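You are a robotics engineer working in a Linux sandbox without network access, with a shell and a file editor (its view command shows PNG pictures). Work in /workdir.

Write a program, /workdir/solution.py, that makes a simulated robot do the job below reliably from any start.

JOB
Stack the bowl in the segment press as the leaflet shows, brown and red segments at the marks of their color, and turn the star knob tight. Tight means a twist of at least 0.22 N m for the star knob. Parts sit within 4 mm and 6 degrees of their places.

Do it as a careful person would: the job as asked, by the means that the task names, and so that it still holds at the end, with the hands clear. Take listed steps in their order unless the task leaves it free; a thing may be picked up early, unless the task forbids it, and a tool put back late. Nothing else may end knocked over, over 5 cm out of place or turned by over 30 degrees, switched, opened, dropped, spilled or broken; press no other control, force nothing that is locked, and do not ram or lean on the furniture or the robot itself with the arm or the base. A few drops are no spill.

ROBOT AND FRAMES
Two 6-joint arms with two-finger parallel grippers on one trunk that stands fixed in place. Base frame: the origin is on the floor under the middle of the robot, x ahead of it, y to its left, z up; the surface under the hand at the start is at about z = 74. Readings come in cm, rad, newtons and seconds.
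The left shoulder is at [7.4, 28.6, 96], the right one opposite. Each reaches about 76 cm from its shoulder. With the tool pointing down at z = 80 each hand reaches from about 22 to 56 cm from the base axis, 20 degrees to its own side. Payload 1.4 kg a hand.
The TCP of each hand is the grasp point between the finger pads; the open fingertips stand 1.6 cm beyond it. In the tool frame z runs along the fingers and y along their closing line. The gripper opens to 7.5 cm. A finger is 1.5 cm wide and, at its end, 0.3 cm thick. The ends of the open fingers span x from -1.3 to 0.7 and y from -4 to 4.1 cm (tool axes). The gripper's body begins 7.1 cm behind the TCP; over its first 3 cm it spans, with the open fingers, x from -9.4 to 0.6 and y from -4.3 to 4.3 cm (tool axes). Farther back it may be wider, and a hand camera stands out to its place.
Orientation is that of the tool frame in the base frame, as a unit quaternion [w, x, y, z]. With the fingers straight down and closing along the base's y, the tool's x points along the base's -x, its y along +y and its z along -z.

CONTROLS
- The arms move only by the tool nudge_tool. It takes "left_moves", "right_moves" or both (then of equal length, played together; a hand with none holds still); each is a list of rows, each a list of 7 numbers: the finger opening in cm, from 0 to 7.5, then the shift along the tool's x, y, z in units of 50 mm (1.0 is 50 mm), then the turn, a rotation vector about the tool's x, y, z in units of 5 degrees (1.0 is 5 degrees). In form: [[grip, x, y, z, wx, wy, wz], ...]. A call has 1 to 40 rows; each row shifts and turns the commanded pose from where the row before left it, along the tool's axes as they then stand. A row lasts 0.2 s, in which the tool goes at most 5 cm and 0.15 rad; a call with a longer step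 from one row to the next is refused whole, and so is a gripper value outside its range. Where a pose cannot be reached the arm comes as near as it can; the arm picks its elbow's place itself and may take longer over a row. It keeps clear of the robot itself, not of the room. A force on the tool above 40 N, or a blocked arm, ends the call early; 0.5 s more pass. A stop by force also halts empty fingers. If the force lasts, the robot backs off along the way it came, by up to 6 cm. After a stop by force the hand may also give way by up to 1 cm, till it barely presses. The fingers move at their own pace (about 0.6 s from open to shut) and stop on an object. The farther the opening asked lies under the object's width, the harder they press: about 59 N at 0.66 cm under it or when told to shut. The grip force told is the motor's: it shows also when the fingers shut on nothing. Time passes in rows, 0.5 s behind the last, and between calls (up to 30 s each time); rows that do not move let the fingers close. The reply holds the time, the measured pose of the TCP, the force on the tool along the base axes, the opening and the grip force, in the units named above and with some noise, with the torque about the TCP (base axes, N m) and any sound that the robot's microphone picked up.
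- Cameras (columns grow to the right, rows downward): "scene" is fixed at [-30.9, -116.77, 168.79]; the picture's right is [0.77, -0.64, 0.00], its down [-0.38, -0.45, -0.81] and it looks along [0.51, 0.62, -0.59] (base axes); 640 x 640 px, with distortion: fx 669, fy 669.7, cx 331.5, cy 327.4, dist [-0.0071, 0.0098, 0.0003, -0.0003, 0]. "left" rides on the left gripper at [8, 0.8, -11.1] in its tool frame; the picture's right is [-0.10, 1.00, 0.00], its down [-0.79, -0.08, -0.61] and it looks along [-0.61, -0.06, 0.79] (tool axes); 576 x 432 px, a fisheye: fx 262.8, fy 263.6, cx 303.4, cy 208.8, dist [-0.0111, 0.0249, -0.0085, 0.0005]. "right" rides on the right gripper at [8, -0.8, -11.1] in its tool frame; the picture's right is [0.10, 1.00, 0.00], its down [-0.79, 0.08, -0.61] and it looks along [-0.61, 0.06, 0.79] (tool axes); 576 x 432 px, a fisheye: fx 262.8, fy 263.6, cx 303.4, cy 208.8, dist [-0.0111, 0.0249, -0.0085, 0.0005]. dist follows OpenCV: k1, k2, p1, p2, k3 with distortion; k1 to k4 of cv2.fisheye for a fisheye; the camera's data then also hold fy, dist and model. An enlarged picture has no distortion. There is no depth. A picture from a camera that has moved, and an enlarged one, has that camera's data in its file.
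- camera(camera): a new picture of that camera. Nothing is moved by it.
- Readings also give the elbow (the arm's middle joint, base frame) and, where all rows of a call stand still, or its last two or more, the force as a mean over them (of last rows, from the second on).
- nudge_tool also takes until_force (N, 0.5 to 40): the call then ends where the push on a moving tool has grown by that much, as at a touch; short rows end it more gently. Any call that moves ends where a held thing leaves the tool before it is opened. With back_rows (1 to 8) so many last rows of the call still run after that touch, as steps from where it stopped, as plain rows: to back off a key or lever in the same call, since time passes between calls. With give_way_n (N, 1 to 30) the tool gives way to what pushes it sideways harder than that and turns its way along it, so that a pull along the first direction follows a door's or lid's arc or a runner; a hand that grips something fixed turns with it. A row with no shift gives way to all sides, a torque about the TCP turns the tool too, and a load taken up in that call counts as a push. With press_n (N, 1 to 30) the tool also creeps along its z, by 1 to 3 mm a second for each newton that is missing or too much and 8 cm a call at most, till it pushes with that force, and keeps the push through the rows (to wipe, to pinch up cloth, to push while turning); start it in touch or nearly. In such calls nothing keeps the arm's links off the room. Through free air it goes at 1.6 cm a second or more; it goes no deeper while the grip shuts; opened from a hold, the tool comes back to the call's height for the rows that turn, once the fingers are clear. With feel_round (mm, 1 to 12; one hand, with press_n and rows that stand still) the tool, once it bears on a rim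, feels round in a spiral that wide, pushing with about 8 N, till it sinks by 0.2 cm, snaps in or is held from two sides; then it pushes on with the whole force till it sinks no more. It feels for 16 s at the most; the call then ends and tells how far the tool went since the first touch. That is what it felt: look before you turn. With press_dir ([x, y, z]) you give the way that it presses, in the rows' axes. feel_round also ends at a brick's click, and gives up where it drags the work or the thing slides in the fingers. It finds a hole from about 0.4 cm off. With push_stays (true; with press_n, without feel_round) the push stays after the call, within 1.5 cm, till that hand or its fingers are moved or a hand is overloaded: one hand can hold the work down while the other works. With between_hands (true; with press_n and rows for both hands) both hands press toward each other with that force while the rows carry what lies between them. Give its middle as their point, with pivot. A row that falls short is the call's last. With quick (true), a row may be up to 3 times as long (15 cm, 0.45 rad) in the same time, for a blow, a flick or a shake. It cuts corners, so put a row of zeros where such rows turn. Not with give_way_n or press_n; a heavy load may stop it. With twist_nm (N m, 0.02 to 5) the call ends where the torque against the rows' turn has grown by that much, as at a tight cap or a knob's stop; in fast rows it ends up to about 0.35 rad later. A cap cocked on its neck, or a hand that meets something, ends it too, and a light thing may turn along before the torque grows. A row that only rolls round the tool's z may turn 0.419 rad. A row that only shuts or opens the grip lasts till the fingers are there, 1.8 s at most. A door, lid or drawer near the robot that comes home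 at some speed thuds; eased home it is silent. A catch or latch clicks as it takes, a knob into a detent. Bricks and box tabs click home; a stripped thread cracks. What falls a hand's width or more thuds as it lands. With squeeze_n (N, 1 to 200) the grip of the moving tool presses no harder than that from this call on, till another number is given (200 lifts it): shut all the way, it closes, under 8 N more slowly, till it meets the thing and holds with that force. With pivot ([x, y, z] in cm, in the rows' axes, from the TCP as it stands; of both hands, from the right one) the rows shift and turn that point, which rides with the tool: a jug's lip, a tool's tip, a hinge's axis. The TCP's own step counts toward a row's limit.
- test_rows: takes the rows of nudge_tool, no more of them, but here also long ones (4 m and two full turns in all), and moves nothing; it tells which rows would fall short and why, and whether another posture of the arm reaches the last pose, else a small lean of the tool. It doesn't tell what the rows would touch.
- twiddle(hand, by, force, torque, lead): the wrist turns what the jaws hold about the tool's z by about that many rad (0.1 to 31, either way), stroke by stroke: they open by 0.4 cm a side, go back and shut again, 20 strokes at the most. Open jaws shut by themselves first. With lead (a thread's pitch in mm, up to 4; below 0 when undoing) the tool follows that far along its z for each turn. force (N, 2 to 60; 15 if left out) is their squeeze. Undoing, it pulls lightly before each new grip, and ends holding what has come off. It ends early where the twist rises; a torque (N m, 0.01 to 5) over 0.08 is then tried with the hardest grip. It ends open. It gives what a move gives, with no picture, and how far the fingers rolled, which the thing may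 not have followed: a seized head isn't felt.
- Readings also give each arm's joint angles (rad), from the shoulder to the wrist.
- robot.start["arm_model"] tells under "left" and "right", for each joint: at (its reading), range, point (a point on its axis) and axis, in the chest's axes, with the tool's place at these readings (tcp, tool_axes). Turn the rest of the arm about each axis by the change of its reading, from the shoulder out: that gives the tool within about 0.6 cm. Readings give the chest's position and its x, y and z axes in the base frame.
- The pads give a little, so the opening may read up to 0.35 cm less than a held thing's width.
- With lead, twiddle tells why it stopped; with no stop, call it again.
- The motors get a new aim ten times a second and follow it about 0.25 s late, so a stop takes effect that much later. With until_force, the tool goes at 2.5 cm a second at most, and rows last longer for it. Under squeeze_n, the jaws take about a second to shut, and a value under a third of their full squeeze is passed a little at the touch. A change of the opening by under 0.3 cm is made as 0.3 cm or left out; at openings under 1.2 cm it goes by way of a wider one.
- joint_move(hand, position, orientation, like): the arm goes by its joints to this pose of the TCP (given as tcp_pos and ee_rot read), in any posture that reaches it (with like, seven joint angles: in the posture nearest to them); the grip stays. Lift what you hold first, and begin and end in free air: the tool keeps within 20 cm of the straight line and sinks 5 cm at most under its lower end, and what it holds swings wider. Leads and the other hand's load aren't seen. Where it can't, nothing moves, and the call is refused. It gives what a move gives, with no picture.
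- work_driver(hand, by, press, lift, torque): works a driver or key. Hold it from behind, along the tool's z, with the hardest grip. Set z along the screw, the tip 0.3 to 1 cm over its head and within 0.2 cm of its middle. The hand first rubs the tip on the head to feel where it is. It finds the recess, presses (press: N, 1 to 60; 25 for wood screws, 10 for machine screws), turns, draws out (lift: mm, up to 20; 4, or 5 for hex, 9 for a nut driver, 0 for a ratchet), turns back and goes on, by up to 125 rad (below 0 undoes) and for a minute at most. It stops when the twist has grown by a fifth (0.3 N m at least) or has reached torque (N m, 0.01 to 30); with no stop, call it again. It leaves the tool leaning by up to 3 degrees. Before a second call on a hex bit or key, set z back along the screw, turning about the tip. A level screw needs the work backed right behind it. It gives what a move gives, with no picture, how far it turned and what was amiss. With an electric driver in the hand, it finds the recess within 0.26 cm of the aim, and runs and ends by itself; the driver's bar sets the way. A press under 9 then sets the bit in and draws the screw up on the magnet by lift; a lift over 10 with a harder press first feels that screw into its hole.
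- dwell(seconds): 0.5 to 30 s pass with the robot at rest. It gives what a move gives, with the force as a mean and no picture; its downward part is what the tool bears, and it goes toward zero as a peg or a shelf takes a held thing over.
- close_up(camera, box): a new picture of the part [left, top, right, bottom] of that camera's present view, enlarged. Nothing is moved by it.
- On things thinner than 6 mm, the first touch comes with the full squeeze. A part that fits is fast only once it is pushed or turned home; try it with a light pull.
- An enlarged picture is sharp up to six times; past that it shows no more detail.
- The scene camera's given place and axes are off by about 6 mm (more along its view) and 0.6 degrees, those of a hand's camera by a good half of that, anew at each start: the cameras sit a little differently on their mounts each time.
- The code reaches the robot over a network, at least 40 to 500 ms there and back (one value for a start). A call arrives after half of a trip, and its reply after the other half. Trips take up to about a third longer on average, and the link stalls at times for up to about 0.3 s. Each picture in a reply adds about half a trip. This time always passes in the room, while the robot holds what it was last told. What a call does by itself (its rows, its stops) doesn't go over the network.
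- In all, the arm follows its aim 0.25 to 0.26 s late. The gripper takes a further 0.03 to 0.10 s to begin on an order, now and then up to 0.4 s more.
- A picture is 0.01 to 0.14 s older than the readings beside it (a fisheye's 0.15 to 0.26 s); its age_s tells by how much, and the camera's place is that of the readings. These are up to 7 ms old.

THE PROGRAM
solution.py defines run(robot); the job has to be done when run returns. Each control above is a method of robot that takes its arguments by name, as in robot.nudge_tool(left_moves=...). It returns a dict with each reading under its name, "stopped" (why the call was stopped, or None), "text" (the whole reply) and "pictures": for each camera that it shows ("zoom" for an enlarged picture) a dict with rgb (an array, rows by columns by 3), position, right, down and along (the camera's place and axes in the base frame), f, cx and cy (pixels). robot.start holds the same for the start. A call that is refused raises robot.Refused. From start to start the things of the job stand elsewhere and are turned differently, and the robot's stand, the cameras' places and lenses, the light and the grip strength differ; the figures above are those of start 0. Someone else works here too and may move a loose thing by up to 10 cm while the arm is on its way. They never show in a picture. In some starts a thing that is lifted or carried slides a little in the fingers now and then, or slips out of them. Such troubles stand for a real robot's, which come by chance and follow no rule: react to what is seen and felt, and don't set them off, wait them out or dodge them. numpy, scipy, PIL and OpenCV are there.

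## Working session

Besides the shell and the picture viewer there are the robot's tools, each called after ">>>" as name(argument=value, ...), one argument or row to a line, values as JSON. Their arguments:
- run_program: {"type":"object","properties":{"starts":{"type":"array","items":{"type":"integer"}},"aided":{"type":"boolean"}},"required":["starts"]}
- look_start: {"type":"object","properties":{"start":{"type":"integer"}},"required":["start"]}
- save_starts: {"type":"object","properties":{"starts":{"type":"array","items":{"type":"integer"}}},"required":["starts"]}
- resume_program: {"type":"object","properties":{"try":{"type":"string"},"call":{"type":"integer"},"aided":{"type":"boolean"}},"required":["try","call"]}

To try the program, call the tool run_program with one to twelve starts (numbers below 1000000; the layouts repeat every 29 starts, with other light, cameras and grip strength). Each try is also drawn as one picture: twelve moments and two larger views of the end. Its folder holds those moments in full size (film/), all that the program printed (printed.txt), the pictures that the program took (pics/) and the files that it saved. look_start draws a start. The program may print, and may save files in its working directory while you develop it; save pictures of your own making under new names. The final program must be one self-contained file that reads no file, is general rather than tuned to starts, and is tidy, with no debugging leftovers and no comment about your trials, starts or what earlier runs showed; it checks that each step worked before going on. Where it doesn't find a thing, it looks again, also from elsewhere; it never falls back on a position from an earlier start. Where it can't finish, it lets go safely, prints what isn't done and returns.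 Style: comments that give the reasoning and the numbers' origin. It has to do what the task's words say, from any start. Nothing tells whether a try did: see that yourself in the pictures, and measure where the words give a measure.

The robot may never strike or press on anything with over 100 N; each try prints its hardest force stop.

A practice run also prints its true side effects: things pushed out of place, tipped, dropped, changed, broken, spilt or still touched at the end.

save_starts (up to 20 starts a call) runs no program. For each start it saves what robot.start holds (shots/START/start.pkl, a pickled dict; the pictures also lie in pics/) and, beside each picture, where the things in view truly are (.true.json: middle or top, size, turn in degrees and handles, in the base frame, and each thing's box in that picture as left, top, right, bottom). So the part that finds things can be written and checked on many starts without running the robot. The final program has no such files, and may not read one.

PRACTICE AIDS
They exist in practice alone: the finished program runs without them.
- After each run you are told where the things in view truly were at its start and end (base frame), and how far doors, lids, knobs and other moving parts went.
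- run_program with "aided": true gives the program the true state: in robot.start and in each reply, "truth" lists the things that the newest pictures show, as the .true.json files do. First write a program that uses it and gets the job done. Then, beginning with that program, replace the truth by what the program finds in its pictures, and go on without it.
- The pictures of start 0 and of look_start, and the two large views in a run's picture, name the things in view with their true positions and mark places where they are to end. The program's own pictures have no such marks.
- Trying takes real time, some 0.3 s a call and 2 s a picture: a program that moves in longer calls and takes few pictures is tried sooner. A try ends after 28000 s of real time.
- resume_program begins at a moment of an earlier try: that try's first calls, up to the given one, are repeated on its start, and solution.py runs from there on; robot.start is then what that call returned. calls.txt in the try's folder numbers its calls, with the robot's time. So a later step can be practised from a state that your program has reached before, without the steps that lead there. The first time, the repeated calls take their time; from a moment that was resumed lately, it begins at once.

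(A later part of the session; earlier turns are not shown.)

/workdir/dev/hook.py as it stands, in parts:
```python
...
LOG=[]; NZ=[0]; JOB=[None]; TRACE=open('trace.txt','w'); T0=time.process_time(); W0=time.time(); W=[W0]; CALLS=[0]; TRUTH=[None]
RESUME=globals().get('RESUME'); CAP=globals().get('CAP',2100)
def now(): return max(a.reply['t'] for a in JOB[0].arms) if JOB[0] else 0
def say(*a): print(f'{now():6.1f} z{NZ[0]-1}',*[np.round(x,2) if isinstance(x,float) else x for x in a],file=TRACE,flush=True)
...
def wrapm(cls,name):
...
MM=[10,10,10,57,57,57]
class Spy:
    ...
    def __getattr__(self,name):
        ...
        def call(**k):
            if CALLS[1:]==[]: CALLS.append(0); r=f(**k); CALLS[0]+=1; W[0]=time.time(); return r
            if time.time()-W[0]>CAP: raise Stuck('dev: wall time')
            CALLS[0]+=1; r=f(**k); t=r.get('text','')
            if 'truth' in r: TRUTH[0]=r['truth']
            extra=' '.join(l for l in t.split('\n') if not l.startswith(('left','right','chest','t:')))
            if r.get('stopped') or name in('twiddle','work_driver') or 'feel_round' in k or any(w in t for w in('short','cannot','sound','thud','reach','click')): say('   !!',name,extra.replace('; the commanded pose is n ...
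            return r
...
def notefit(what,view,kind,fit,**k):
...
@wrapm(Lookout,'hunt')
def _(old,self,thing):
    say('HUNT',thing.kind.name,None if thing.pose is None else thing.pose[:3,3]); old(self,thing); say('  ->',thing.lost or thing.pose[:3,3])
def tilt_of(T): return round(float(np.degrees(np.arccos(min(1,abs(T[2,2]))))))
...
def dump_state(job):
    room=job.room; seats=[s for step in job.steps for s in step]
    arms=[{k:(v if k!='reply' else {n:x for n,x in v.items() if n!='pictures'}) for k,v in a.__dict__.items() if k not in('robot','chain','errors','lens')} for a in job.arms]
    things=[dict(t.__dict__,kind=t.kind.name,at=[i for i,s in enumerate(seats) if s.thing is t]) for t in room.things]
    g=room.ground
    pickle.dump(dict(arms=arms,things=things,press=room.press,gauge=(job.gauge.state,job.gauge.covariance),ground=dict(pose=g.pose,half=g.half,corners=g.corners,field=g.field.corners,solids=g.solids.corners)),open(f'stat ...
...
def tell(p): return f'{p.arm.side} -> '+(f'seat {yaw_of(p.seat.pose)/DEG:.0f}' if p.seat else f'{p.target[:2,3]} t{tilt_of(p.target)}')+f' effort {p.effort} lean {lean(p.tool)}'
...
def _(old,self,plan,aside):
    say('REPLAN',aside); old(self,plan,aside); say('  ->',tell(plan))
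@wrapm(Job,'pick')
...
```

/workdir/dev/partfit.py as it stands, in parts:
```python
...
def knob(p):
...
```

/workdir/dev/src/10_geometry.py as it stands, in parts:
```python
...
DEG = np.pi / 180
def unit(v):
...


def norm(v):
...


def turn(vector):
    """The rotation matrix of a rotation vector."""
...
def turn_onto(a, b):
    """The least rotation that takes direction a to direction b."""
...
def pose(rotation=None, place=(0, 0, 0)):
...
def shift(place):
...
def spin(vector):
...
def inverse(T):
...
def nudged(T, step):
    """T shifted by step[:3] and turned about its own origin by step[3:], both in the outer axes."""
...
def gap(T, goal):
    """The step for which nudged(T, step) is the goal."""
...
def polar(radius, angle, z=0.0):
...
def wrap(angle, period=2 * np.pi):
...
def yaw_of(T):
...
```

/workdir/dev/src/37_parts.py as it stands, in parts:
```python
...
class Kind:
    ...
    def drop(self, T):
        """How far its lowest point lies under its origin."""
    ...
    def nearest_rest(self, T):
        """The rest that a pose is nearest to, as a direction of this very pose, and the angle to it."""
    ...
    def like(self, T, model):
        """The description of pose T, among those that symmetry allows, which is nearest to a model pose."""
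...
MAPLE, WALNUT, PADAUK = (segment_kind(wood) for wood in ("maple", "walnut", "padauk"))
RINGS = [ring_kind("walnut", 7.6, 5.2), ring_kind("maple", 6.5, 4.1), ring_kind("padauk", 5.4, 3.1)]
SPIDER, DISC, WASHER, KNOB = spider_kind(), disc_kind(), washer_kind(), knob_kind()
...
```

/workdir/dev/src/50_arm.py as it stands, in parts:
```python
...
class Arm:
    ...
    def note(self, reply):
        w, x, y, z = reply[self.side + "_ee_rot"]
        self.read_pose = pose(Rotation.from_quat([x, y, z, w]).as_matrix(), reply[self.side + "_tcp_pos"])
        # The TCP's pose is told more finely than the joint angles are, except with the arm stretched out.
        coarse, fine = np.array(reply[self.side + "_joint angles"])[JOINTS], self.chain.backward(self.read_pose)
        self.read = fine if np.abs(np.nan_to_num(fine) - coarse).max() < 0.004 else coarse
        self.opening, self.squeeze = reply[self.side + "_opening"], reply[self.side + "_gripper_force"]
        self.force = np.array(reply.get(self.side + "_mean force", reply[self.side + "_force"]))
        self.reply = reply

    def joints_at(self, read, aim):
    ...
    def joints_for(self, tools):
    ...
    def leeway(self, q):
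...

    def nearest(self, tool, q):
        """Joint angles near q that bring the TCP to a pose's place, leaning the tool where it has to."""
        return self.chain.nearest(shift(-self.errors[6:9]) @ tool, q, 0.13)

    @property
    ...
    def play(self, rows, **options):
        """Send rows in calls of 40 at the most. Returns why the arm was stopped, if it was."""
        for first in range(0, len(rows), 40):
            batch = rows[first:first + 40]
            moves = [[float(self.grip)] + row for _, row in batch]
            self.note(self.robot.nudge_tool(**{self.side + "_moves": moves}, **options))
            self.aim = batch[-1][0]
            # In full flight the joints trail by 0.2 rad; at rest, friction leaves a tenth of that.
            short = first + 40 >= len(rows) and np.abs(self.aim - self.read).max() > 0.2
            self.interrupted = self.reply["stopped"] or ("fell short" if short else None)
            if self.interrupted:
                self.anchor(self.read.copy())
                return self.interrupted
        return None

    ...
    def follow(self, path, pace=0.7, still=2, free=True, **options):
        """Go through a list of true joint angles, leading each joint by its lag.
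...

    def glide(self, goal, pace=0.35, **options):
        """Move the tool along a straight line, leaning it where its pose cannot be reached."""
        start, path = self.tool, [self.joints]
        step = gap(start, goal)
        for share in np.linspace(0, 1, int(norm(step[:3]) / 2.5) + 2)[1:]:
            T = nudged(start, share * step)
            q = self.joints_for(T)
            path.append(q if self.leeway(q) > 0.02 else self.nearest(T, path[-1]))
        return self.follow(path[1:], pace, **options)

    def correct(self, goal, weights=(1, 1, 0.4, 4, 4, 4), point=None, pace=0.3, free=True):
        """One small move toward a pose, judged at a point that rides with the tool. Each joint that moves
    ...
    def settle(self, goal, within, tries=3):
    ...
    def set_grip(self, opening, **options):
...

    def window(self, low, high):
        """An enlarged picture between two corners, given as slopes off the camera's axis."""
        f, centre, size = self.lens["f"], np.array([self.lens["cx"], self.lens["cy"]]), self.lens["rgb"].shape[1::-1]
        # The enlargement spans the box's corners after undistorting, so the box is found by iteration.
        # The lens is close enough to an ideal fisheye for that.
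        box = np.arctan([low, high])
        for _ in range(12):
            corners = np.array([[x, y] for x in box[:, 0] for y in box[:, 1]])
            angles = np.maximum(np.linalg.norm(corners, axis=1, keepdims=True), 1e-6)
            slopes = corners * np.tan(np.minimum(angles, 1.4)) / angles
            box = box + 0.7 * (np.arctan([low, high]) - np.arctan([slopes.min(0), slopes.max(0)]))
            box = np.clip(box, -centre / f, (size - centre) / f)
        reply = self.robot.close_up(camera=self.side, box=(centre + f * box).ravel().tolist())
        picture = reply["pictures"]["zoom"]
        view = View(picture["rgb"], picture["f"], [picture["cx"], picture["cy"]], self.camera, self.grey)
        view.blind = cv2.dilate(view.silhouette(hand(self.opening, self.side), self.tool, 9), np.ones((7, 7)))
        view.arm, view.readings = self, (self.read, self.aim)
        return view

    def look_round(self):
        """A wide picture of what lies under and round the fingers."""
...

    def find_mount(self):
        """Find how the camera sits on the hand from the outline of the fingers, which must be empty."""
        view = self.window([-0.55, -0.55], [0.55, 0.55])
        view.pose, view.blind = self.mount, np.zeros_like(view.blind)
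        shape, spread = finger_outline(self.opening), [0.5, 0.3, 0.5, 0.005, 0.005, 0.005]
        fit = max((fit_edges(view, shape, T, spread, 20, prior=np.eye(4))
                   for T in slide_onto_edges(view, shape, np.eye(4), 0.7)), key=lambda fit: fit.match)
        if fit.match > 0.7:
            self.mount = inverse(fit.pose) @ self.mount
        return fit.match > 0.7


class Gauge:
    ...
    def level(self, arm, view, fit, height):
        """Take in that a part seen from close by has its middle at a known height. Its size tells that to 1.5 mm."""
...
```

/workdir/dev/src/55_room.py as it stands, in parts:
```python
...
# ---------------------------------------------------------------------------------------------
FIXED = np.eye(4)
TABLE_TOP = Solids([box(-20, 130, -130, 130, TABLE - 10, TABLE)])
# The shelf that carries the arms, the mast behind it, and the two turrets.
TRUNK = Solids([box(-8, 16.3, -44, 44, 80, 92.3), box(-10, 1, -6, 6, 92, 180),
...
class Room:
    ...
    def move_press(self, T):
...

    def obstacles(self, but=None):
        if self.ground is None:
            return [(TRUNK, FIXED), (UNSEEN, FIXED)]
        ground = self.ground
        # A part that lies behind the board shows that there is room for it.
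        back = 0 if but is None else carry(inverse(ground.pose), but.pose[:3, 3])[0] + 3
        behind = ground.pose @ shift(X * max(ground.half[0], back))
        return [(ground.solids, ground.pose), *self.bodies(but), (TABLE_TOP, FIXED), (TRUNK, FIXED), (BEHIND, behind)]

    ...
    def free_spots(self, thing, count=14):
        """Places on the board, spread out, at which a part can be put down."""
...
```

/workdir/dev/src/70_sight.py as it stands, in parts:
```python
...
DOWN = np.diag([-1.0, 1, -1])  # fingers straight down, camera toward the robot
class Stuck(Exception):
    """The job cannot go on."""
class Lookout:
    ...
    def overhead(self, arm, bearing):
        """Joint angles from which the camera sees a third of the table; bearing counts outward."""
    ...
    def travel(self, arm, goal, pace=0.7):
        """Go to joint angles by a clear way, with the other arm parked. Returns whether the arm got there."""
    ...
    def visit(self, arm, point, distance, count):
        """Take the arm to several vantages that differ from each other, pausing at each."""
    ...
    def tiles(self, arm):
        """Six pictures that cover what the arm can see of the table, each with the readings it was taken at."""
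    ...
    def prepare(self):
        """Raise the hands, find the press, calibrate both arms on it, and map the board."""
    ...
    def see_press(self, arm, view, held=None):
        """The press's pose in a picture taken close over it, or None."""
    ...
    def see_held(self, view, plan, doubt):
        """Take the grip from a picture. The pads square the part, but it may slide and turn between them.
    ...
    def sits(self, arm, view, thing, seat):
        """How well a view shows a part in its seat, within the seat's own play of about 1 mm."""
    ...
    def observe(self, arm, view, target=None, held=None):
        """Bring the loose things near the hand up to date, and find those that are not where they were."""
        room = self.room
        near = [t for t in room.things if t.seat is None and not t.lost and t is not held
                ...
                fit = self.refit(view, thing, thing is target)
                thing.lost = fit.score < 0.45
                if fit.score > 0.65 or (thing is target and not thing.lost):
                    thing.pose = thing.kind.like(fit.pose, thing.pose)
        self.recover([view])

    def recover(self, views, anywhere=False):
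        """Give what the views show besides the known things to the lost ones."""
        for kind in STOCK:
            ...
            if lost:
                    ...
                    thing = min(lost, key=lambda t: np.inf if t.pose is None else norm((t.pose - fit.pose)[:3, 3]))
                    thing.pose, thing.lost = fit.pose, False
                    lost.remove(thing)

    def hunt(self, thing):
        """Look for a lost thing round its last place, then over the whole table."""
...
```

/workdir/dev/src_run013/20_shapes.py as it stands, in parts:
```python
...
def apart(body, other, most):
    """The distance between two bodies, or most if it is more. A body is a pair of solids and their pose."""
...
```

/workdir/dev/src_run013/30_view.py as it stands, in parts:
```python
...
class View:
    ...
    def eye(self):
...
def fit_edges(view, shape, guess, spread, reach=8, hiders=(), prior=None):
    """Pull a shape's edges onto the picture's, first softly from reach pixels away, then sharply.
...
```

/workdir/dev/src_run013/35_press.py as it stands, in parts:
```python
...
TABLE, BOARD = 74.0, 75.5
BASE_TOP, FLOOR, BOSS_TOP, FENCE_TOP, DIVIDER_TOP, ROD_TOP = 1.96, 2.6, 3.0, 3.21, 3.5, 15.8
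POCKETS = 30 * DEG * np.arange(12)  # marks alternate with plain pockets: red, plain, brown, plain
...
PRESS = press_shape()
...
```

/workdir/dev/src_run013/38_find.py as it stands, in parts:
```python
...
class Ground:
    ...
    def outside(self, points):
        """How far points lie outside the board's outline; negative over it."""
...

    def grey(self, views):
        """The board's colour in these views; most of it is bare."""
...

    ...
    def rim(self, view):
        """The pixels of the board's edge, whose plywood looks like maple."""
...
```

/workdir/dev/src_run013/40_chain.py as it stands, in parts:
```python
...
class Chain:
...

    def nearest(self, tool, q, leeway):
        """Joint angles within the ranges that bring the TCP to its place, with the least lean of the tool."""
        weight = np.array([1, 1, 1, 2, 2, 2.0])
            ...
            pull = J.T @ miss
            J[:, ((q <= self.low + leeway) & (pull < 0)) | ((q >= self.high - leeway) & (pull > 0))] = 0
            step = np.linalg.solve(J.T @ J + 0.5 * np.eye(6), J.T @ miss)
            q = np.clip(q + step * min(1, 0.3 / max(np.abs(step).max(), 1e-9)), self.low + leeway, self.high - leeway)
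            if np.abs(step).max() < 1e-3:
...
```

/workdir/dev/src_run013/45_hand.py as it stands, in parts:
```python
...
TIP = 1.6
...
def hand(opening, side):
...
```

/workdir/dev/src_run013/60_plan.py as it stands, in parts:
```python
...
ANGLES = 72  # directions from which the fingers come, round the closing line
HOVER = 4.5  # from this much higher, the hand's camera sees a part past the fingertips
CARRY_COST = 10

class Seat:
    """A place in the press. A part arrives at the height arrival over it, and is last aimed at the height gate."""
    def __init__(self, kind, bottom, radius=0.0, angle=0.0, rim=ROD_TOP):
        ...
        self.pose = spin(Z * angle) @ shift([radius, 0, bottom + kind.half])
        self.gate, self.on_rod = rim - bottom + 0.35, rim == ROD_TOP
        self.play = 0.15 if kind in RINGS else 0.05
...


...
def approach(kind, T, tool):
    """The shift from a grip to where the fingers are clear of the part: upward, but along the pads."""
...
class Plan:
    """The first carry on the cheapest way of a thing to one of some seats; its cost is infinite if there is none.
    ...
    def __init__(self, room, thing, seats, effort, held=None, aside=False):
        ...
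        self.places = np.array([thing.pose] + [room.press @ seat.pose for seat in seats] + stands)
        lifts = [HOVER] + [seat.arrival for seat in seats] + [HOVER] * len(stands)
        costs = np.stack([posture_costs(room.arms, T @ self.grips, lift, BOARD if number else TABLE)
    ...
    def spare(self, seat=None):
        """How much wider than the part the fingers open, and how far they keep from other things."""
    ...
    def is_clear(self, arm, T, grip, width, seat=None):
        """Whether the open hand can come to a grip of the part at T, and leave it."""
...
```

```bash
cd /workdir/dev; grep -c "PRESS NOT SEEN" ../runs/013_*/trace.txt; python3 - <<'EOF'
def sub(path, old, new, count=1):
    s=open(path).read(); assert old in s, (path, old); open(path,'w').write(s.replace(old,new,count))
P='src/50_arm.py'
sub(P,'''            # In full flight the joints trail by 0.2 rad; at rest, friction leaves a tenth of that.
            short = first + 40 >= len(rows) and np.abs(self.aim - self.read).max() > 0.2
''','''            short = np.abs(self.aim - self.read).max() > 0.17  # friction and a load leave half of that at most
''')
sub(P,'''    def glide(self, goal, pace=0.35, **options):
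        """Move the tool along a straight line, leaning it where its pose cannot be reached."""
        start, path = self.tool, [self.joints]
        step = gap(start, goal)
        for share in np.linspace(0, 1, int(norm(step[:3]) / 2.5) + 2)[1:]:
            T = nudged(start, share * step)
            q = self.joints_for(T)
            path.append(q if self.leeway(q) > 0.02 else self.nearest(T, path[-1]))
        return self.follow(path[1:], pace, **options)
''','''    def trace(self, tools, pace, **options):
        """Move the tool through a list of poses, leaning it where one cannot be reached."""
        path = [self.joints]
        for T in tools:
            q = self.joints_for(T)
            path.append(q if self.leeway(q) > 0.01 else self.nearest(T, path[-1], 0.04))
        return self.follow(path[1:], pace, **options)

    def glide(self, goal, pace=0.35, **options):
        """Move the tool along a straight line."""
        step = gap(self.tool, goal)
        shares = np.linspace(0, 1, int(norm(step[:3]) / 2.5) + 2)[1:]
        return self.trace([nudged(self.tool, share * step) for share in shares], pace, **options)
''')
sub(P,'''    def nearest(self, tool, q):
        """Joint angles near q that bring the TCP to a pose's place, leaning the tool where it has to."""
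        return self.chain.nearest(shift(-self.errors[6:9]) @ tool, q, 0.13)
''','''    def nearest(self, tool, q, leeway=0.08):
        """Joint angles near q that bring the TCP to a pose's place, leaning the tool where it has to."""
        offsets = self.errors[:6]
        low, high = self.chain.low + offsets + leeway, self.chain.high + offsets - leeway
        return self.chain.nearest(shift(-self.errors[6:9]) @ tool, q, low, high)
''')
sub(P,'''        self.force = np.array(reply.get(self.side + "_mean force", reply[self.side + "_force"]))
''','''        self.force = np.array(reply.get(self.side + "_mean force", reply[self.side + "_force"]))
        self.torque = np.array(reply[self.side + "_torque"])
''')
P='src/40_chain.py'
sub(P,'''    def nearest(self, tool, q, leeway):
        """Joint angles within the ranges that bring''','''    def nearest(self, tool, q, low, high):
        """Joint angles between low and high that bring''')
sub(P,"((q <= self.low + leeway) & (pull < 0)) | ((q >= self.high - leeway) & (pull > 0))","((q <= low) & (pull < 0)) | ((q >= high) & (pull > 0))")
sub(P,", self.low + leeway, self.high - leeway)",", low, high)")

P='src/70_sight.py'
sub(P,'''                thing.lost = fit.score < 0.45
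''','''                thing.lost = fit.score < 0.45
                if thing is target and fit.score > 0.65 and room.ground.bears(thing.kind, fit.pose):
                    self.gauge.level(arm, view, fit, room.ground.level(fit.pose[:3, 3]) + thing.kind.drop(fit.pose))
                    room.move_press(self.gauge.press)
''')
sub(P,"thing.pose, thing.lost = fit.pose, False","thing.pose, thing.lost, thing.hunted = fit.pose, False, False")
P='src/38_find.py'
sub(P,'''    def grey(self, views):''','''    def bears(self, kind, T):
        """Whether a part lies plainly on the board or on the table, away from the step between them."""
        height = T[2, 3] - kind.drop(T) - self.level(T[:3, 3])
        return kind.nearest_rest(T)[1] < 0.06 and abs(height) < 0.7 and abs(self.outside(T[:3, 3])) > 0.8

    def grey(self, views):''')
EOF
cat > src/80_job.py <<'EOF'
# ---------------------------------------------------------------------------------------------
# The job: carrying the parts to their seats in the leaflet's order, and turning the knob.
# ---------------------------------------------------------------------------------------------
SQUEEZE = 50  # N; at half of that, a segment that touches a rim turns between the pads
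ROLL = 1.85  # the wrist rolls by 2.06 either way
KNOB_GRIP = pose(DOWN, 1.45 * Z)  # the fingertips reach to the underside of the lobes


def leaflet():
    """The seats, step by step. Heights add up from the parts' own; a ring meets the spider's step at its rim.

    The knob's seat is where it stands on the start of the thread.
    """
    pockets = [Seat(kind, FLOOR, 6.69, angle, DIVIDER_TOP)
               for kind, angle in zip([PADAUK, MAPLE, WALNUT, MAPLE] * 3, POCKETS)]
    rings = [[Seat(kind, 4.8 + 1.9 * level, rim=5.75 + 1.93 * level)] for level, kind in enumerate(RINGS)]
    return [pockets[::2], pockets[1::2], [Seat(SPIDER, 3.3, angle=60 * DEG)], *rings,
            [Seat(DISC, 10.6)], [Seat(WASHER, 13.6)], [Seat(KNOB, 15.6)]]


class Slipped(Exception):
    """The part has left the fingers."""


class Job(Lookout):
    def __init__(self, robot):
        super().__init__(robot)
        self.steps, self.tight = leaflet(), False

    def open_seats(self):
        """The empty seats of the first step that is not done."""
        return next(filter(None, ([seat for seat in step if seat.thing is None] for step in self.steps)), [])

    def work(self):
        for _ in range(100):  # 19 parts, some of which are carried twice or need a second attempt
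            if self.open_seats():
                self.carry(self.choose(self.open_seats()))
            elif self.tighten(self.steps[-1][0]):
                return
        raise Stuck("too many attempts failed")

    def finish(self):
        """Put down what is still held, and take the hands away."""
        for arm in self.arms:
            if arm.load:
                self.set_aside(arm.load)
        for arm in self.arms:
            self.travel(arm, self.overhead(arm, 55 * DEG))

    def undone(self):
        missing = collections.Counter(seat.kind.name for step in self.steps for seat in step if seat.thing is None)
        return [f"{count} x {name} not in the press" for name, count in missing.items()] + \
            ["the star knob is not tight"] * (not self.tight)

    # ----- Choosing and taking a part -----

    def choose(self, seats):
        """The cheapest carry that serves these seats. If there is none, the parts are looked at anew."""
        room = self.room
        wanted = [t for t in room.things if t.seat is None and any(seat.kind is t.kind for seat in seats)]
        for attempt in range(4):
            for thing in room.things:
                if attempt and thing in wanted and not thing.lost:
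                    self.review(thing)
                if thing.lost and (thing in wanted or thing.pose is not None) and (attempt or not thing.hunted):
                    self.hunt(thing, attempt > 1)
                    thing.hunted = thing.lost
            plan = self.best_plan([thing for thing in wanted if not thing.lost], seats)
            if plan:
                return plan
        raise Stuck(f"no way was found to bring a {wanted[0].kind.name} to the press")

    def best_plan(self, things, seats):
        """A part that lies loose on the press goes first; parts that have given trouble go last."""
        def distance(thing):
            return norm((thing.pose - self.room.press)[:2, 3])

        things, plans = [thing for thing in things if distance(thing) < 9.5] or things, []
        for effort in range(3):
            for thing in sorted(things, key=lambda thing: distance(thing) + 20 * thing.failures):
                plans.append(Plan(self.room, thing, self.seats_for(thing, seats), effort))
                if effort and plans[-1].cost < np.inf:
                    break
            best = min(plans, key=lambda plan: plan.cost + 3 * plan.thing.failures, default=None)
            if best and best.cost < (np.inf if effort else 1.7 * CARRY_COST):
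                return best
        return None

    def seats_for(self, thing, seats):
        loose = [t.body for t in self.room.things if t.seat is None and not t.lost and t is not thing]
        return [seat for seat in seats if seat.kind is thing.kind
                and all(apart((seat.kind.solids, self.room.press @ seat.pose), body, 0.1) > -0.1 for body in loose)]

    def carry(self, plan):
        arm, thing = plan.arm, plan.thing
        try:
            if self.pick(plan):
                self.deliver(plan)
        except Slipped:
            thing.pose, thing.lost, arm.load = arm.tool @ inverse(plan.grip), True, None
            arm.set_grip(plan.pinch.width + plan.spare(plan.seat)[0])
            arm.glide(shift(Z * 2) @ arm.tool)

    def pick(self, plan):
        """Take the thing as planned and lift it. Returns whether the fingers closed on it."""
        arm, thing, kind, width = plan.arm, plan.thing, plan.thing.kind, plan.pinch.width
        thing.failures += 1
        arm.grip = width + plan.spare()[0]
        for _ in range(3):
            expected = thing.pose @ plan.grip
            if not self.travel(arm, arm.joints_for(shift(approach(kind, thing.pose, expected)) @ expected)):
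                return False
            self.observe(arm, arm.look_round(), thing)
            plan.obstacles, tool = self.room.obstacles(thing), thing.pose @ plan.grip
            miss = gap(expected, tool)
            if thing.lost or norm(miss[3:]) > 0.3 or not plan.is_clear(arm, thing.pose, plan.grip, width):
                thing.failures -= 0.7
                return False
            if norm(miss[:3]) < 1.2:
                break
        away, lift = approach(kind, thing.pose, tool), self.room.lift(thing)
        stopped = arm.glide(shift(2.5 * unit(away)) @ tool, still=0, free=False) or arm.glide(shift(0.25 * Z) @ tool)
        if not stopped:
            arm.settle(tool, 0.12)
            grip = inverse(thing.pose) @ arm.tool
            # Closing centres the part.
            plan.grip = grip @ shift(Y * carry(inverse(grip) @ plan.grip, Z * TIP)[1])
            arm.set_grip(0.0, squeeze_n=SQUEEZE)
        if stopped or not self.holds(plan):
            arm.set_grip(width + plan.spare()[0])
            arm.glide(shift(away) @ arm.tool)
            return False
        arm.load = plan
        arm.glide(shift(Z * lift) @ arm.tool, free=lift == HOVER)
        return True

    def holds(self, plan):
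        return max(plan.pinch.width - 0.9, 0.2) < plan.arm.opening < plan.pinch.width + 0.7

    def inspect(self, plan, doubt):
        """Make sure that the part is still held, and see how. Returns the picture."""
        if plan.arm.interrupted:
            plan.arm.set_grip(0.0)
        if not self.holds(plan):
            raise Slipped
        view = plan.arm.look_round()
        self.see_held(view, plan, doubt)
        return view

    # ----- Carrying it, and putting it down on the board -----

    def deliver(self, plan):
        """Bring the held part to where it is to go. If the grip will not do for that, plan anew with it."""
        arm, aside = plan.arm, False
        for _ in range(6):
            self.inspect(plan, -1)
            tool = self.release_pose(plan)
            if aside or not plan.is_clear(arm, tool @ inverse(plan.grip), plan.grip, plan.pinch.width, plan.seat):
                if not self.replan(plan, aside):
                    break
                tool = self.release_pose(plan)
            above = shift(Z * (plan.seat.arrival if plan.seat else HOVER)) @ tool
            q = arm.joints_for(above)
            arrived = self.travel(arm, q if arm.leeway(q) > 0.03 else arm.nearest(above, arm.joints))
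            if arrived and (self.insert(plan) if plan.seat else self.lay_down(plan)):
                return
            aside = not arm.interrupted
        self.set_aside(plan)

    def release_pose(self, plan):
        """The tool's pose for letting go, with the grip as it truly is."""
        kind = plan.thing.kind
        if plan.seat:
            return kind.like(self.room.press @ plan.seat.pose, plan.tool @ inverse(plan.grip)) @ plan.grip
        T = plan.target
        return shift(Z * (BOARD + kind.drop(T) - T[2, 3])) @ kind.like(T, plan.tool @ inverse(plan.grip)) @ plan.grip

    def replan(self, plan, aside):
        seats = self.seats_for(plan.thing, self.open_seats())
        for effort in range(3):
            other = Plan(self.room, plan.thing, seats, effort, plan, aside)
            if other.cost < np.inf:
                plan.seat, plan.tool, plan.target, plan.effort = other.seat, other.tool, other.target, effort
                return True
        return False

    def let_go(self, plan, away):
        """Open as widely as there is room for, since the hand sways by some mm as it starts to rise, and leave."""
        arm, bodies = plan.arm, self.room.bodies()

        def closeness(opening):
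            return sum(np.exp(-4 * apart((hand(opening, arm.side), arm.tool), body, 1.5)) for body in bodies)

        arm.load = None
        arm.set_grip(min(np.minimum(plan.pinch.width + np.array([0.7, 1.3, 1.9, 2.5]), 7.5), key=closeness))
        arm.glide(shift(away) @ arm.tool, free=False)

    def lay_down(self, plan):
        arm, thing, kind = plan.arm, plan.thing, plan.thing.kind
        self.observe(arm, self.inspect(plan, 0.05), held=thing)
        arm.glide(shift(Z * (BOARD + kind.drop(thing.pose) - thing.pose[2, 3])) @ arm.tool, 0.25, free=False)
        T = arm.tool @ inverse(plan.grip)
        R = turn_onto(T[:3, :3] @ kind.nearest_rest(T)[0], -Z) @ T[:3, :3]
        T = pose(R, [*T[:2, 3], BOARD + kind.drop(R)])
        self.let_go(plan, approach(kind, T, arm.tool))
        thing.pose, thing.failures = T, min(thing.failures, 0.5)
        self.observe(arm, arm.look_round(), thing)
        return True

    def set_aside(self, plan):
        """Put the part on a free spot, tilted as it is; failing that, on whatever is under it."""
        arm, thing, kind = plan.arm, plan.thing, plan.thing.kind
        T, plan.obstacles = arm.tool @ inverse(plan.grip), self.room.obstacles(thing)
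        for spot, yaw in itertools.product(self.room.free_spots(thing), wrap(POCKETS)):
            tool = pose(turn(Z * yaw) @ T[:3, :3], spot + Z * kind.drop(T)) @ plan.grip
            if plan.is_clear(arm, tool @ inverse(plan.grip), plan.grip, plan.pinch.width) and \
                    self.travel(arm, arm.joints_for(shift(Z * HOVER) @ tool)):
                break
        T = arm.tool @ inverse(plan.grip)
        arm.glide(shift(Z * (BOARD + kind.drop(T) - T[2, 3])) @ arm.tool, 0.2, free=False, until_force=20)
        self.let_go(plan, Z * HOVER)
        thing.lost = True

    # ----- Putting it into the press -----

    def sight(self, plan, doubt=0.2):
        """From one picture: the grip, and the pose that the part is to have in its seat."""
        arm, thing = plan.arm, plan.thing
        press = self.see_press(arm, self.inspect(plan, doubt), thing)
        thing.pose = arm.tool @ inverse(plan.grip)
        return thing.kind.like((self.room.press if press is None else press) @ plan.seat.pose, thing.pose)

    def steer(self, plan, goal, **options):
        """A small move of the held part toward a pose, judged at the middle of its underside."""
        point = carry(plan.arm.tool @ inverse(plan.grip), -Z * plan.thing.kind.half)
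        return plan.arm.correct(goal @ plan.grip, point=point, **options)

    def miss(self, plan, goal):
        """The step that would bring the middle of the held part's underside to where a pose has it."""
        below = shift(-Z * plan.thing.kind.half)
        return gap(plan.arm.tool @ inverse(plan.grip) @ below, goal @ below)

    def height(self, plan, target):
        return (inverse(target) @ plan.arm.tool @ inverse(plan.grip))[2, 3]

    def line_up(self, plan, target, offset):
        """Come down to the gate in short steps, so that most joints keep their way while errors are taken out."""
        up = plan.seat.gate
        plan.arm.glide(shift(Z * (up + 1.0) + offset) @ target @ plan.grip)
        for height in (0.6, 0.25, 0, 0, 0, 0, None):
            target = self.sight(plan)
            miss = self.miss(plan, shift(offset) @ target @ shift(Z * up))
            say("gate", miss * MM)
            if height is None or norm(miss[:2]) < plan.seat.play and norm(miss[3:]) < 0.03 and miss[2] > -0.45:
                break
            if not self.steer(plan, shift(offset) @ target @ shift(Z * (up + height))) and not height:
                break
        return target

    def enter(self, plan, target, offset):
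        """Go down past the rim. Returns the seat's pose as seen anew, and whether the part went in.

        The arm presses with 15 N for each cm that it is held back, so it is led by half a cm at the most. Where
        the part stands on the rim, it is led sideways too, further each time, until friction lets it slide in.
        """
        end, stalls = max(plan.seat.gate - 1.3, 0), 0
        while stalls < 4 and self.height(plan, target) > end + 0.12:
            before, lead = self.height(plan, target), 0.25 if stalls else 0.5
            goal = shift(offset) @ target @ shift(Z * max(before - lead, end - 0.08))
            self.steer(plan, goal, pace=0.12, free=False)
            say("  step", self.miss(plan, target @ shift(Z * end)) * MM, plan.arm.force)
            if self.height(plan, target) > before - 0.1:
                stalls, target = stalls + 1, self.sight(plan)
                miss = self.miss(plan, target)
                offset = offset + 1.3 * miss[:3] * [1, 1, 0]
                offset *= min(1, 0.4 / max(norm(offset), 1e-6))
                say("  stall", miss * MM, offset * 10)
                if norm(miss[3:]) > 0.1 or -miss[2] < end + 0.25:
                    break
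            else:
                offset = 0.5 * offset
        target = self.sight(plan)
        say("down", self.miss(plan, target @ shift(Z * end)) * MM)
        return target, self.height(plan, target) < end + (0.45 if end else 0.25)

    def insert(self, plan):
        """Put the held part into its seat and let go. Returns False if it is still held, over the seat."""
        arm, thing, kind, seat = plan.arm, plan.thing, plan.thing.kind, plan.seat
        for attempt in range(5):
            offset = polar(0.08 * (attempt > 1), 2.1 * attempt)
            target = self.line_up(plan, self.sight(plan, 0.03 - 0.1 * attempt), offset)
            target, entered = self.enter(plan, target, offset)
            if entered and (kind is not KNOB or self.start_thread(plan)):
                break
            arm.glide(shift(Z * (seat.arrival - self.height(plan, target))) @ arm.tool)
        else:
            return False
        if kind is KNOB:
            self.let_go(plan, 0 * Z)
            thing.seat, seat.thing = inverse(self.room.press) @ thing.pose, thing
            return True
        while self.height(plan, target) > 0.15:
            before = self.height(plan, target)
            arm.glide(shift(Z * (0.5 if before > 1 else -0.08)) @ target @ plan.grip, 0.2, free=False)
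            if self.height(plan, target) > before - 0.15:
                break
        if seat.gate > 1.3:
            target = self.sight(plan)
            say("seat", gap(thing.pose, target) * MM, arm.force)
        self.let_go(plan, Z * max(HOVER, approach(kind, target, arm.tool)[2]))
        thing.pose = target
        self.confirm(arm, thing, seat)
        return True

    def confirm(self, arm, thing, seat):
        """Count a part as seated if a picture shows it well within the 4 mm and 6 degrees allowed."""
        point, share = thing.pose[:3, 3], 0.8 if thing.failures < 2 else 0.92
        for _ in itertools.chain([None], self.visit(arm, point, 20, 3)):
            view = arm.look_round()
            fit, miss = self.sits(arm, view, thing, seat)
            say("LEFT", thing.kind.name, miss * MM, fit.match, fit.count)
            notefit("left", view, thing.kind.name, fit)
            if fit.match > 0.5 and norm(miss[:3]) < share * 0.4 and norm(miss[3:]) < share * 6 * DEG:
                thing.seat, seat.thing = thing.kind.like(seat.pose, inverse(self.room.press) @ fit.pose), thing
                return
        thing.lost = True

    # ----- The star knob -----

    def roll(self, arm):
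        """How far the hand is rolled clockwise from the way in which its arm points at the press."""
        return wrap(np.arctan2(*(self.room.press[:3, 3] - arm.foot)[1::-1]) - yaw_of(arm.tool[:3, :3] @ DOWN))

    def wind(self, arm, grip, height, roll, pace, **options):
        """Take the hand round the rod to that roll, as if it held the knob with its middle at that height."""
        yaw, angle = yaw_of(arm.tool @ inverse(grip)), roll - self.roll(arm)
        place = self.room.press[:3, 3] + Z * height
        return arm.trace([pose(turn(Z * (yaw - part)), place) @ grip
                          for part in np.linspace(0, angle, int(abs(angle) / 0.15) + 2)[1:]], pace, **options)

    def start_thread(self, plan):
        """Turn the held knob back and then forward under a light push. Returns whether it sits on the rod then.

        If it does not, it is turned back again, so that no thread that has caught can lift the press.
        """
        height = plan.seat.pose[2, 3] - 0.15
        for roll in (-ROLL, ROLL):
            self.wind(plan.arm, plan.grip, height, roll, 0.6, free=False)
        miss = self.miss(plan, self.sight(plan))
        say("thread", miss * MM)
        if norm(miss[:2]) < 0.17 and miss[2] > -0.15:
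            return True
        self.wind(plan.arm, plan.grip, height, -ROLL, 0.6, free=False)
        return False

    def tighten(self, seat):
        raise Stuck("knob")


def run(robot):
    job = Job(robot)
    try:
        try:
            job.prepare()
            job.work()
        finally:
            job.finish()
    except (Stuck, robot.Refused) as reason:
        print("Stopped:", reason)
    for item in job.undone():
        print("Not done:", item)
EOF
python3 - <<'EOF'
def sub(path, old, new, count=1):
    s=open(path).read(); assert old in s, (path, old); open(path,'w').write(s.replace(old,new,count))
P='/workdir/dev/src/55_room.py'
sub(P,'''    def obstacles(self, but=None):''','''    def lift(self, thing):
        """How far a part is raised before it is carried off; one that may be round the rod has to clear it."""
        over_rod = BOARD + ROD_TOP + 1.2 - thing.pose[2, 3] + thing.kind.drop(thing.pose)
        return max(HOVER, over_rod) if norm((thing.pose - self.press)[:2, 3]) < 0.7 * thing.kind.radius else HOVER

    def obstacles(self, but=None):''')
sub(P,"FIXED = np.eye(4)\n","FIXED = np.eye(4)\nHOVER = 4.5  # from this much higher, the hand's camera sees a part past the fingertips\n")
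P='/workdir/dev/src/60_plan.py'
sub(P,"HOVER = 4.5  # from this much higher, the hand's camera sees a part past the fingertips\n","")
sub(P,"lifts = [HOVER] + [seat","lifts = [room.lift(thing)] + [seat")
sub(P,"self.gate, self.on_rod = rim - bottom + 0.35, rim == ROD_TOP","self.gate = rim - bottom + 0.35")
P='/workdir/dev/src/70_sight.py'
s=open(P).read(); i=s.index("    def hunt(self, thing):")
s=s[:i]+'''    def nearest_arm(self, point):
        arm = min(self.arms, key=lambda arm: norm(arm.foot - point))
        arm.grip = 0.0  # shut fingers hide the least
        return arm

    def review(self, thing):
        """Look at a thing from close by."""
        arm = self.nearest_arm(thing.pose[:3, 3])
        for _ in self.visit(arm, thing.pose[:3, 3], 19, 1):
            self.observe(arm, arm.look_at(thing.pose[:3, 3], thing.kind.radius + 6), thing)

    def comb(self, thing, point, count):
        """Look for a lost thing round a point, from so many sides. Returns whether it was found."""
        arm = self.nearest_arm(point)
        for _ in self.visit(arm, point, 30, count):
            view = arm.look_at(point, 15)
            for anywhere in (False, norm(point - self.room.press[:3, 3]) < 22):
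                self.recover([view], anywhere)
            if not thing.lost:
                return True
        return False

    def hunt(self, thing, thorough):
        """Look for a lost thing round its last place, then over the whole table: from high up, or piece by piece."""
        if thing.pose is not None and self.comb(thing, np.r_[thing.pose[:2, 3], BOARD], 3):
            return
        if thorough:
            spots = [[x, y, 0] for y in range(-42, 43, 21) for x in (-14, 10)]
            any(self.comb(thing, spot, 1) for spot in carry(self.room.ground.pose, spots))
        for arm in self.arms:
            if thing.lost:
                arm.grip = 0.0
                views = self.tiles(arm)
                for anywhere in (False, True):
                    self.recover(views, anywhere)
'''
open(P,'w').write(s)
sub('/workdir/dev/src/50_arm.py','''    def find_mount(self):''','''    def look_at(self, point, radius):
        return self.look([point + polar(radius, angle) for angle in POCKETS])

    def find_mount(self):''')
P='/workdir/dev/hook.py'
sub(P,"CAP=globals().get('CAP',2100)","CAP=globals().get('CAP',4500)")
sub(P,"def _(old,self,thing):\n    say('HUNT',thing.kind.name,None if thing.pose is None else thing.pose[:3,3]); old(self,thing);","def _(old,self,thing,*a):\n    say('HUNT',thing.kind.name,None if thing.pose is None else thing.pose[:3,3],*a); old(self,thing,*a);")
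sub(P,"say('REPLAN',aside); old(self,plan,aside); say('  ->',tell(plan))","say('REPLAN',aside); ok=old(self,plan,aside); say('  ->',ok and tell(plan)); return ok\n@wrapm(Job,'set_aside')\ndef _(old,self,plan): say('SET ASIDE'); old(self,plan)\n@wrapm(Lookout,'review')\ndef _(old,self,t): say('REVIEW',t.kind.name); old(self,t)\n@wrapm(Gauge,'level')\ndef _(old,self,arm,view,fit,h):\n    z=fit.pose[2,3]; old(self,arm,view,fit,h)\n    if abs(z-h)>.2: say('   level',arm.side,(z-h)*10,(fit.pose[2,3]-h)*10)")
sub(P,"if time.time()-W[0]>CAP: raise Stuck('dev: wall time')","if time.time()-W[0]>CAP: raise Stuck('dev: wall time')")
sub(P,"if k not in('robot','chain','errors','lens')","if k not in('robot','chain','errors','lens','load')")
EOF
cat > opt_rod.py <<'EOF'
import os
CAP=900
def leaflet(): return [[Seat(SPIDER, 3.3, angle=60 * DEG)],[Seat(DISC, 10.55)], [Seat(WASHER, 13.55)], [Seat(KNOB, 15.6)]]
def _tighten(self,seat):
    arm=min(self.arms,key=lambda a:norm((a.tool-self.room.press)[:3,3])); K=[None]; thing=seat.thing
    def st(tag): say(tag,'tool',(inverse(self.room.press)@arm.tool)[:3,3]*10,'roll',self.roll(arm),'lag',(arm.aim-arm.read)*1000,'open',arm.opening,arm.squeeze,arm.force,arm.torque*100)
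    def look(tag):
        v=arm.look_round(); press=self.see_press(arm,v,thing); press=self.room.press if press is None else press
        fits=[fit_edges(v,KNOB.shape,press@spin(Z*a*DEG)@shift(Z*z),[.05,.05,.4,.02,.02,.3],10) for a in range(0,60,15) for z in (16.1,16.5,17.)]
        f=max(fits,key=lambda f:f.match); notefit('rest',v,KNOB.name,f); K[0]=inverse(press)@f.pose
        say(tag,'knob',K[0][:3,3]*10,'yaw',yaw_of(K[0])/DEG%60,f.match,'press yaw',yaw_of(press)/DEG,press[:2,3])
    def regrip(roll,sq):
        arm.set_grip(6.2); self.wind(arm,KNOB_GRIP,H,roll,1); look('back'); self.wind(arm,KNOB_GRIP,H,roll,.3); arm.set_grip(0.,squeeze_n=sq); st('shut')
    H=16.65
    for i in range(14):
        regrip(-ROLL,8)
        stop=self.wind(arm,KNOB_GRIP,H-.1,ROLL,.7,free=False,twist_nm=.15); st('turned')
        if stop or arm.torque[2]>.25: break
    for tw in (.2,.3,.45):
      for i in range(3):
        regrip(-.8,40)
        stop=self.wind(arm,KNOB_GRIP,H-.1,-.35,.09,free=False,twist_nm=tw); st(f'slow {tw}')
        if stop: break
    regrip(-.8,50); roll=-.8
    for i in range(40):
        roll+=.03
        arm.trace([pose(turn(Z*(np.arctan2(*(self.room.press[:3,3]-arm.foot)[1::-1])-roll)),self.room.press[:3,3]+Z*H)@KNOB_GRIP],.3,free=False); st('fine')
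        if abs(arm.torque[2])>1.0: break
    arm.set_grip(6.2); st('open'); look('end'); arm.glide(shift(Z*4)@arm.tool); look('end')
    raise Stuck('experiment over')
Job.tighten=_tighten
EOF
python3 resume.py 13_5 145; python3 build.py opt_rod.py res_data.py hook.py
```

```text
../runs/013_start0/trace.txt:0
../runs/013_start1/trace.txt:0
../runs/013_start2/trace.txt:0
../runs/013_start4/trace.txt:0
../runs/013_start5/trace.txt:0
../runs/013_start9/trace.txt:0
013_start5 145 3034799
2474 lines
```

>>> resume_program(
  try="013_start5",
  call=145,
  aided=true,
)

```text
start 5: the program ran to its end; ended at 797 s after 190 calls; force stops 0; side effects: none; picture: runs/016_start5/film.png
truly, at the start (base frame, cm): segment press middle [36.3, -21.6, 83.3], turned -92.0 degrees; maple segment middle [29.6, -6.4, 76.6], turned -97.0 degrees; walnut segment middle [28.7, 8.1, 76.6], turned 8.0 degrees; maple segment middle [29.8, 0.4, 76.6], turned -94.0 degrees; padauk segment middle [28.3, 16.0, 76.6], turned -160.0 degrees; maple segment middle [35.8, -6.6, 76.6], turned -91.0 degrees; walnut segment middle [36.2, 7.0, 76.6], turned -95.0 degrees; maple segment middle [34.8, -0.7, 76.6], turned -167.0 degrees; padauk segment middle [37.3, 16.0, 76.6], turned 54.0 degrees; maple segment middle [42.0, -6.8, 76.6], turned -96.0 degrees; walnut segment middle [42.4, 6.8, 76.6], turned -89.0 degrees; maple segment middle [40.4, 0.5, 76.6], turned -71.0 degrees; padauk segment middle [43.2, 24.2, 75.2], turned -164.0 degrees; centering spider middle [58.6, -3.5, 79.0], turned -91.0 degrees; large walnut ring middle [34.3, -41.6, 76.4], turned -92.0 degrees; middle maple ring middle [41.5, -57.3, 76.4], turned -92.0 degrees
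truly, at the end (base frame, cm): segment press middle [36.3, -21.6, 83.3], turned -92.0 degrees; maple segment middle [29.6, -6.4, 76.6], turned -97.0 degrees; walnut segment middle [28.7, 8.1, 76.6], turned 8.0 degrees; maple segment middle [29.8, 0.4, 76.6], turned -94.0 degrees; padauk segment middle [28.3, 16.0, 76.6], turned -160.0 degrees; maple segment middle [35.8, -6.6, 76.6], turned -91.0 degrees; walnut segment middle [36.2, 7.0, 76.6], turned -95.0 degrees; maple segment middle [34.8, -0.7, 76.6], turned -167.0 degrees; padauk segment middle [37.3, 16.0, 76.6], turned 54.0 degrees; maple segment middle [42.0, -6.8, 76.6], turned -96.0 degrees; walnut segment middle [42.4, 6.8, 76.6], turned -89.0 degrees; maple segment middle [40.4, 0.5, 76.6], turned -71.0 degrees; padauk segment middle [43.2, 24.2, 75.2], turned -164.0 degrees; centering spider middle [36.2, -22.7, 82.1], turned -93.0 degrees; large walnut ring middle [34.3, -41.6, 76.4], turned -92.0 degrees; middle maple ring middle [41.5, -57.3, 76.4], turned -92.0 degrees
Stopped: experiment over
Not done: the star knob is not tight
```

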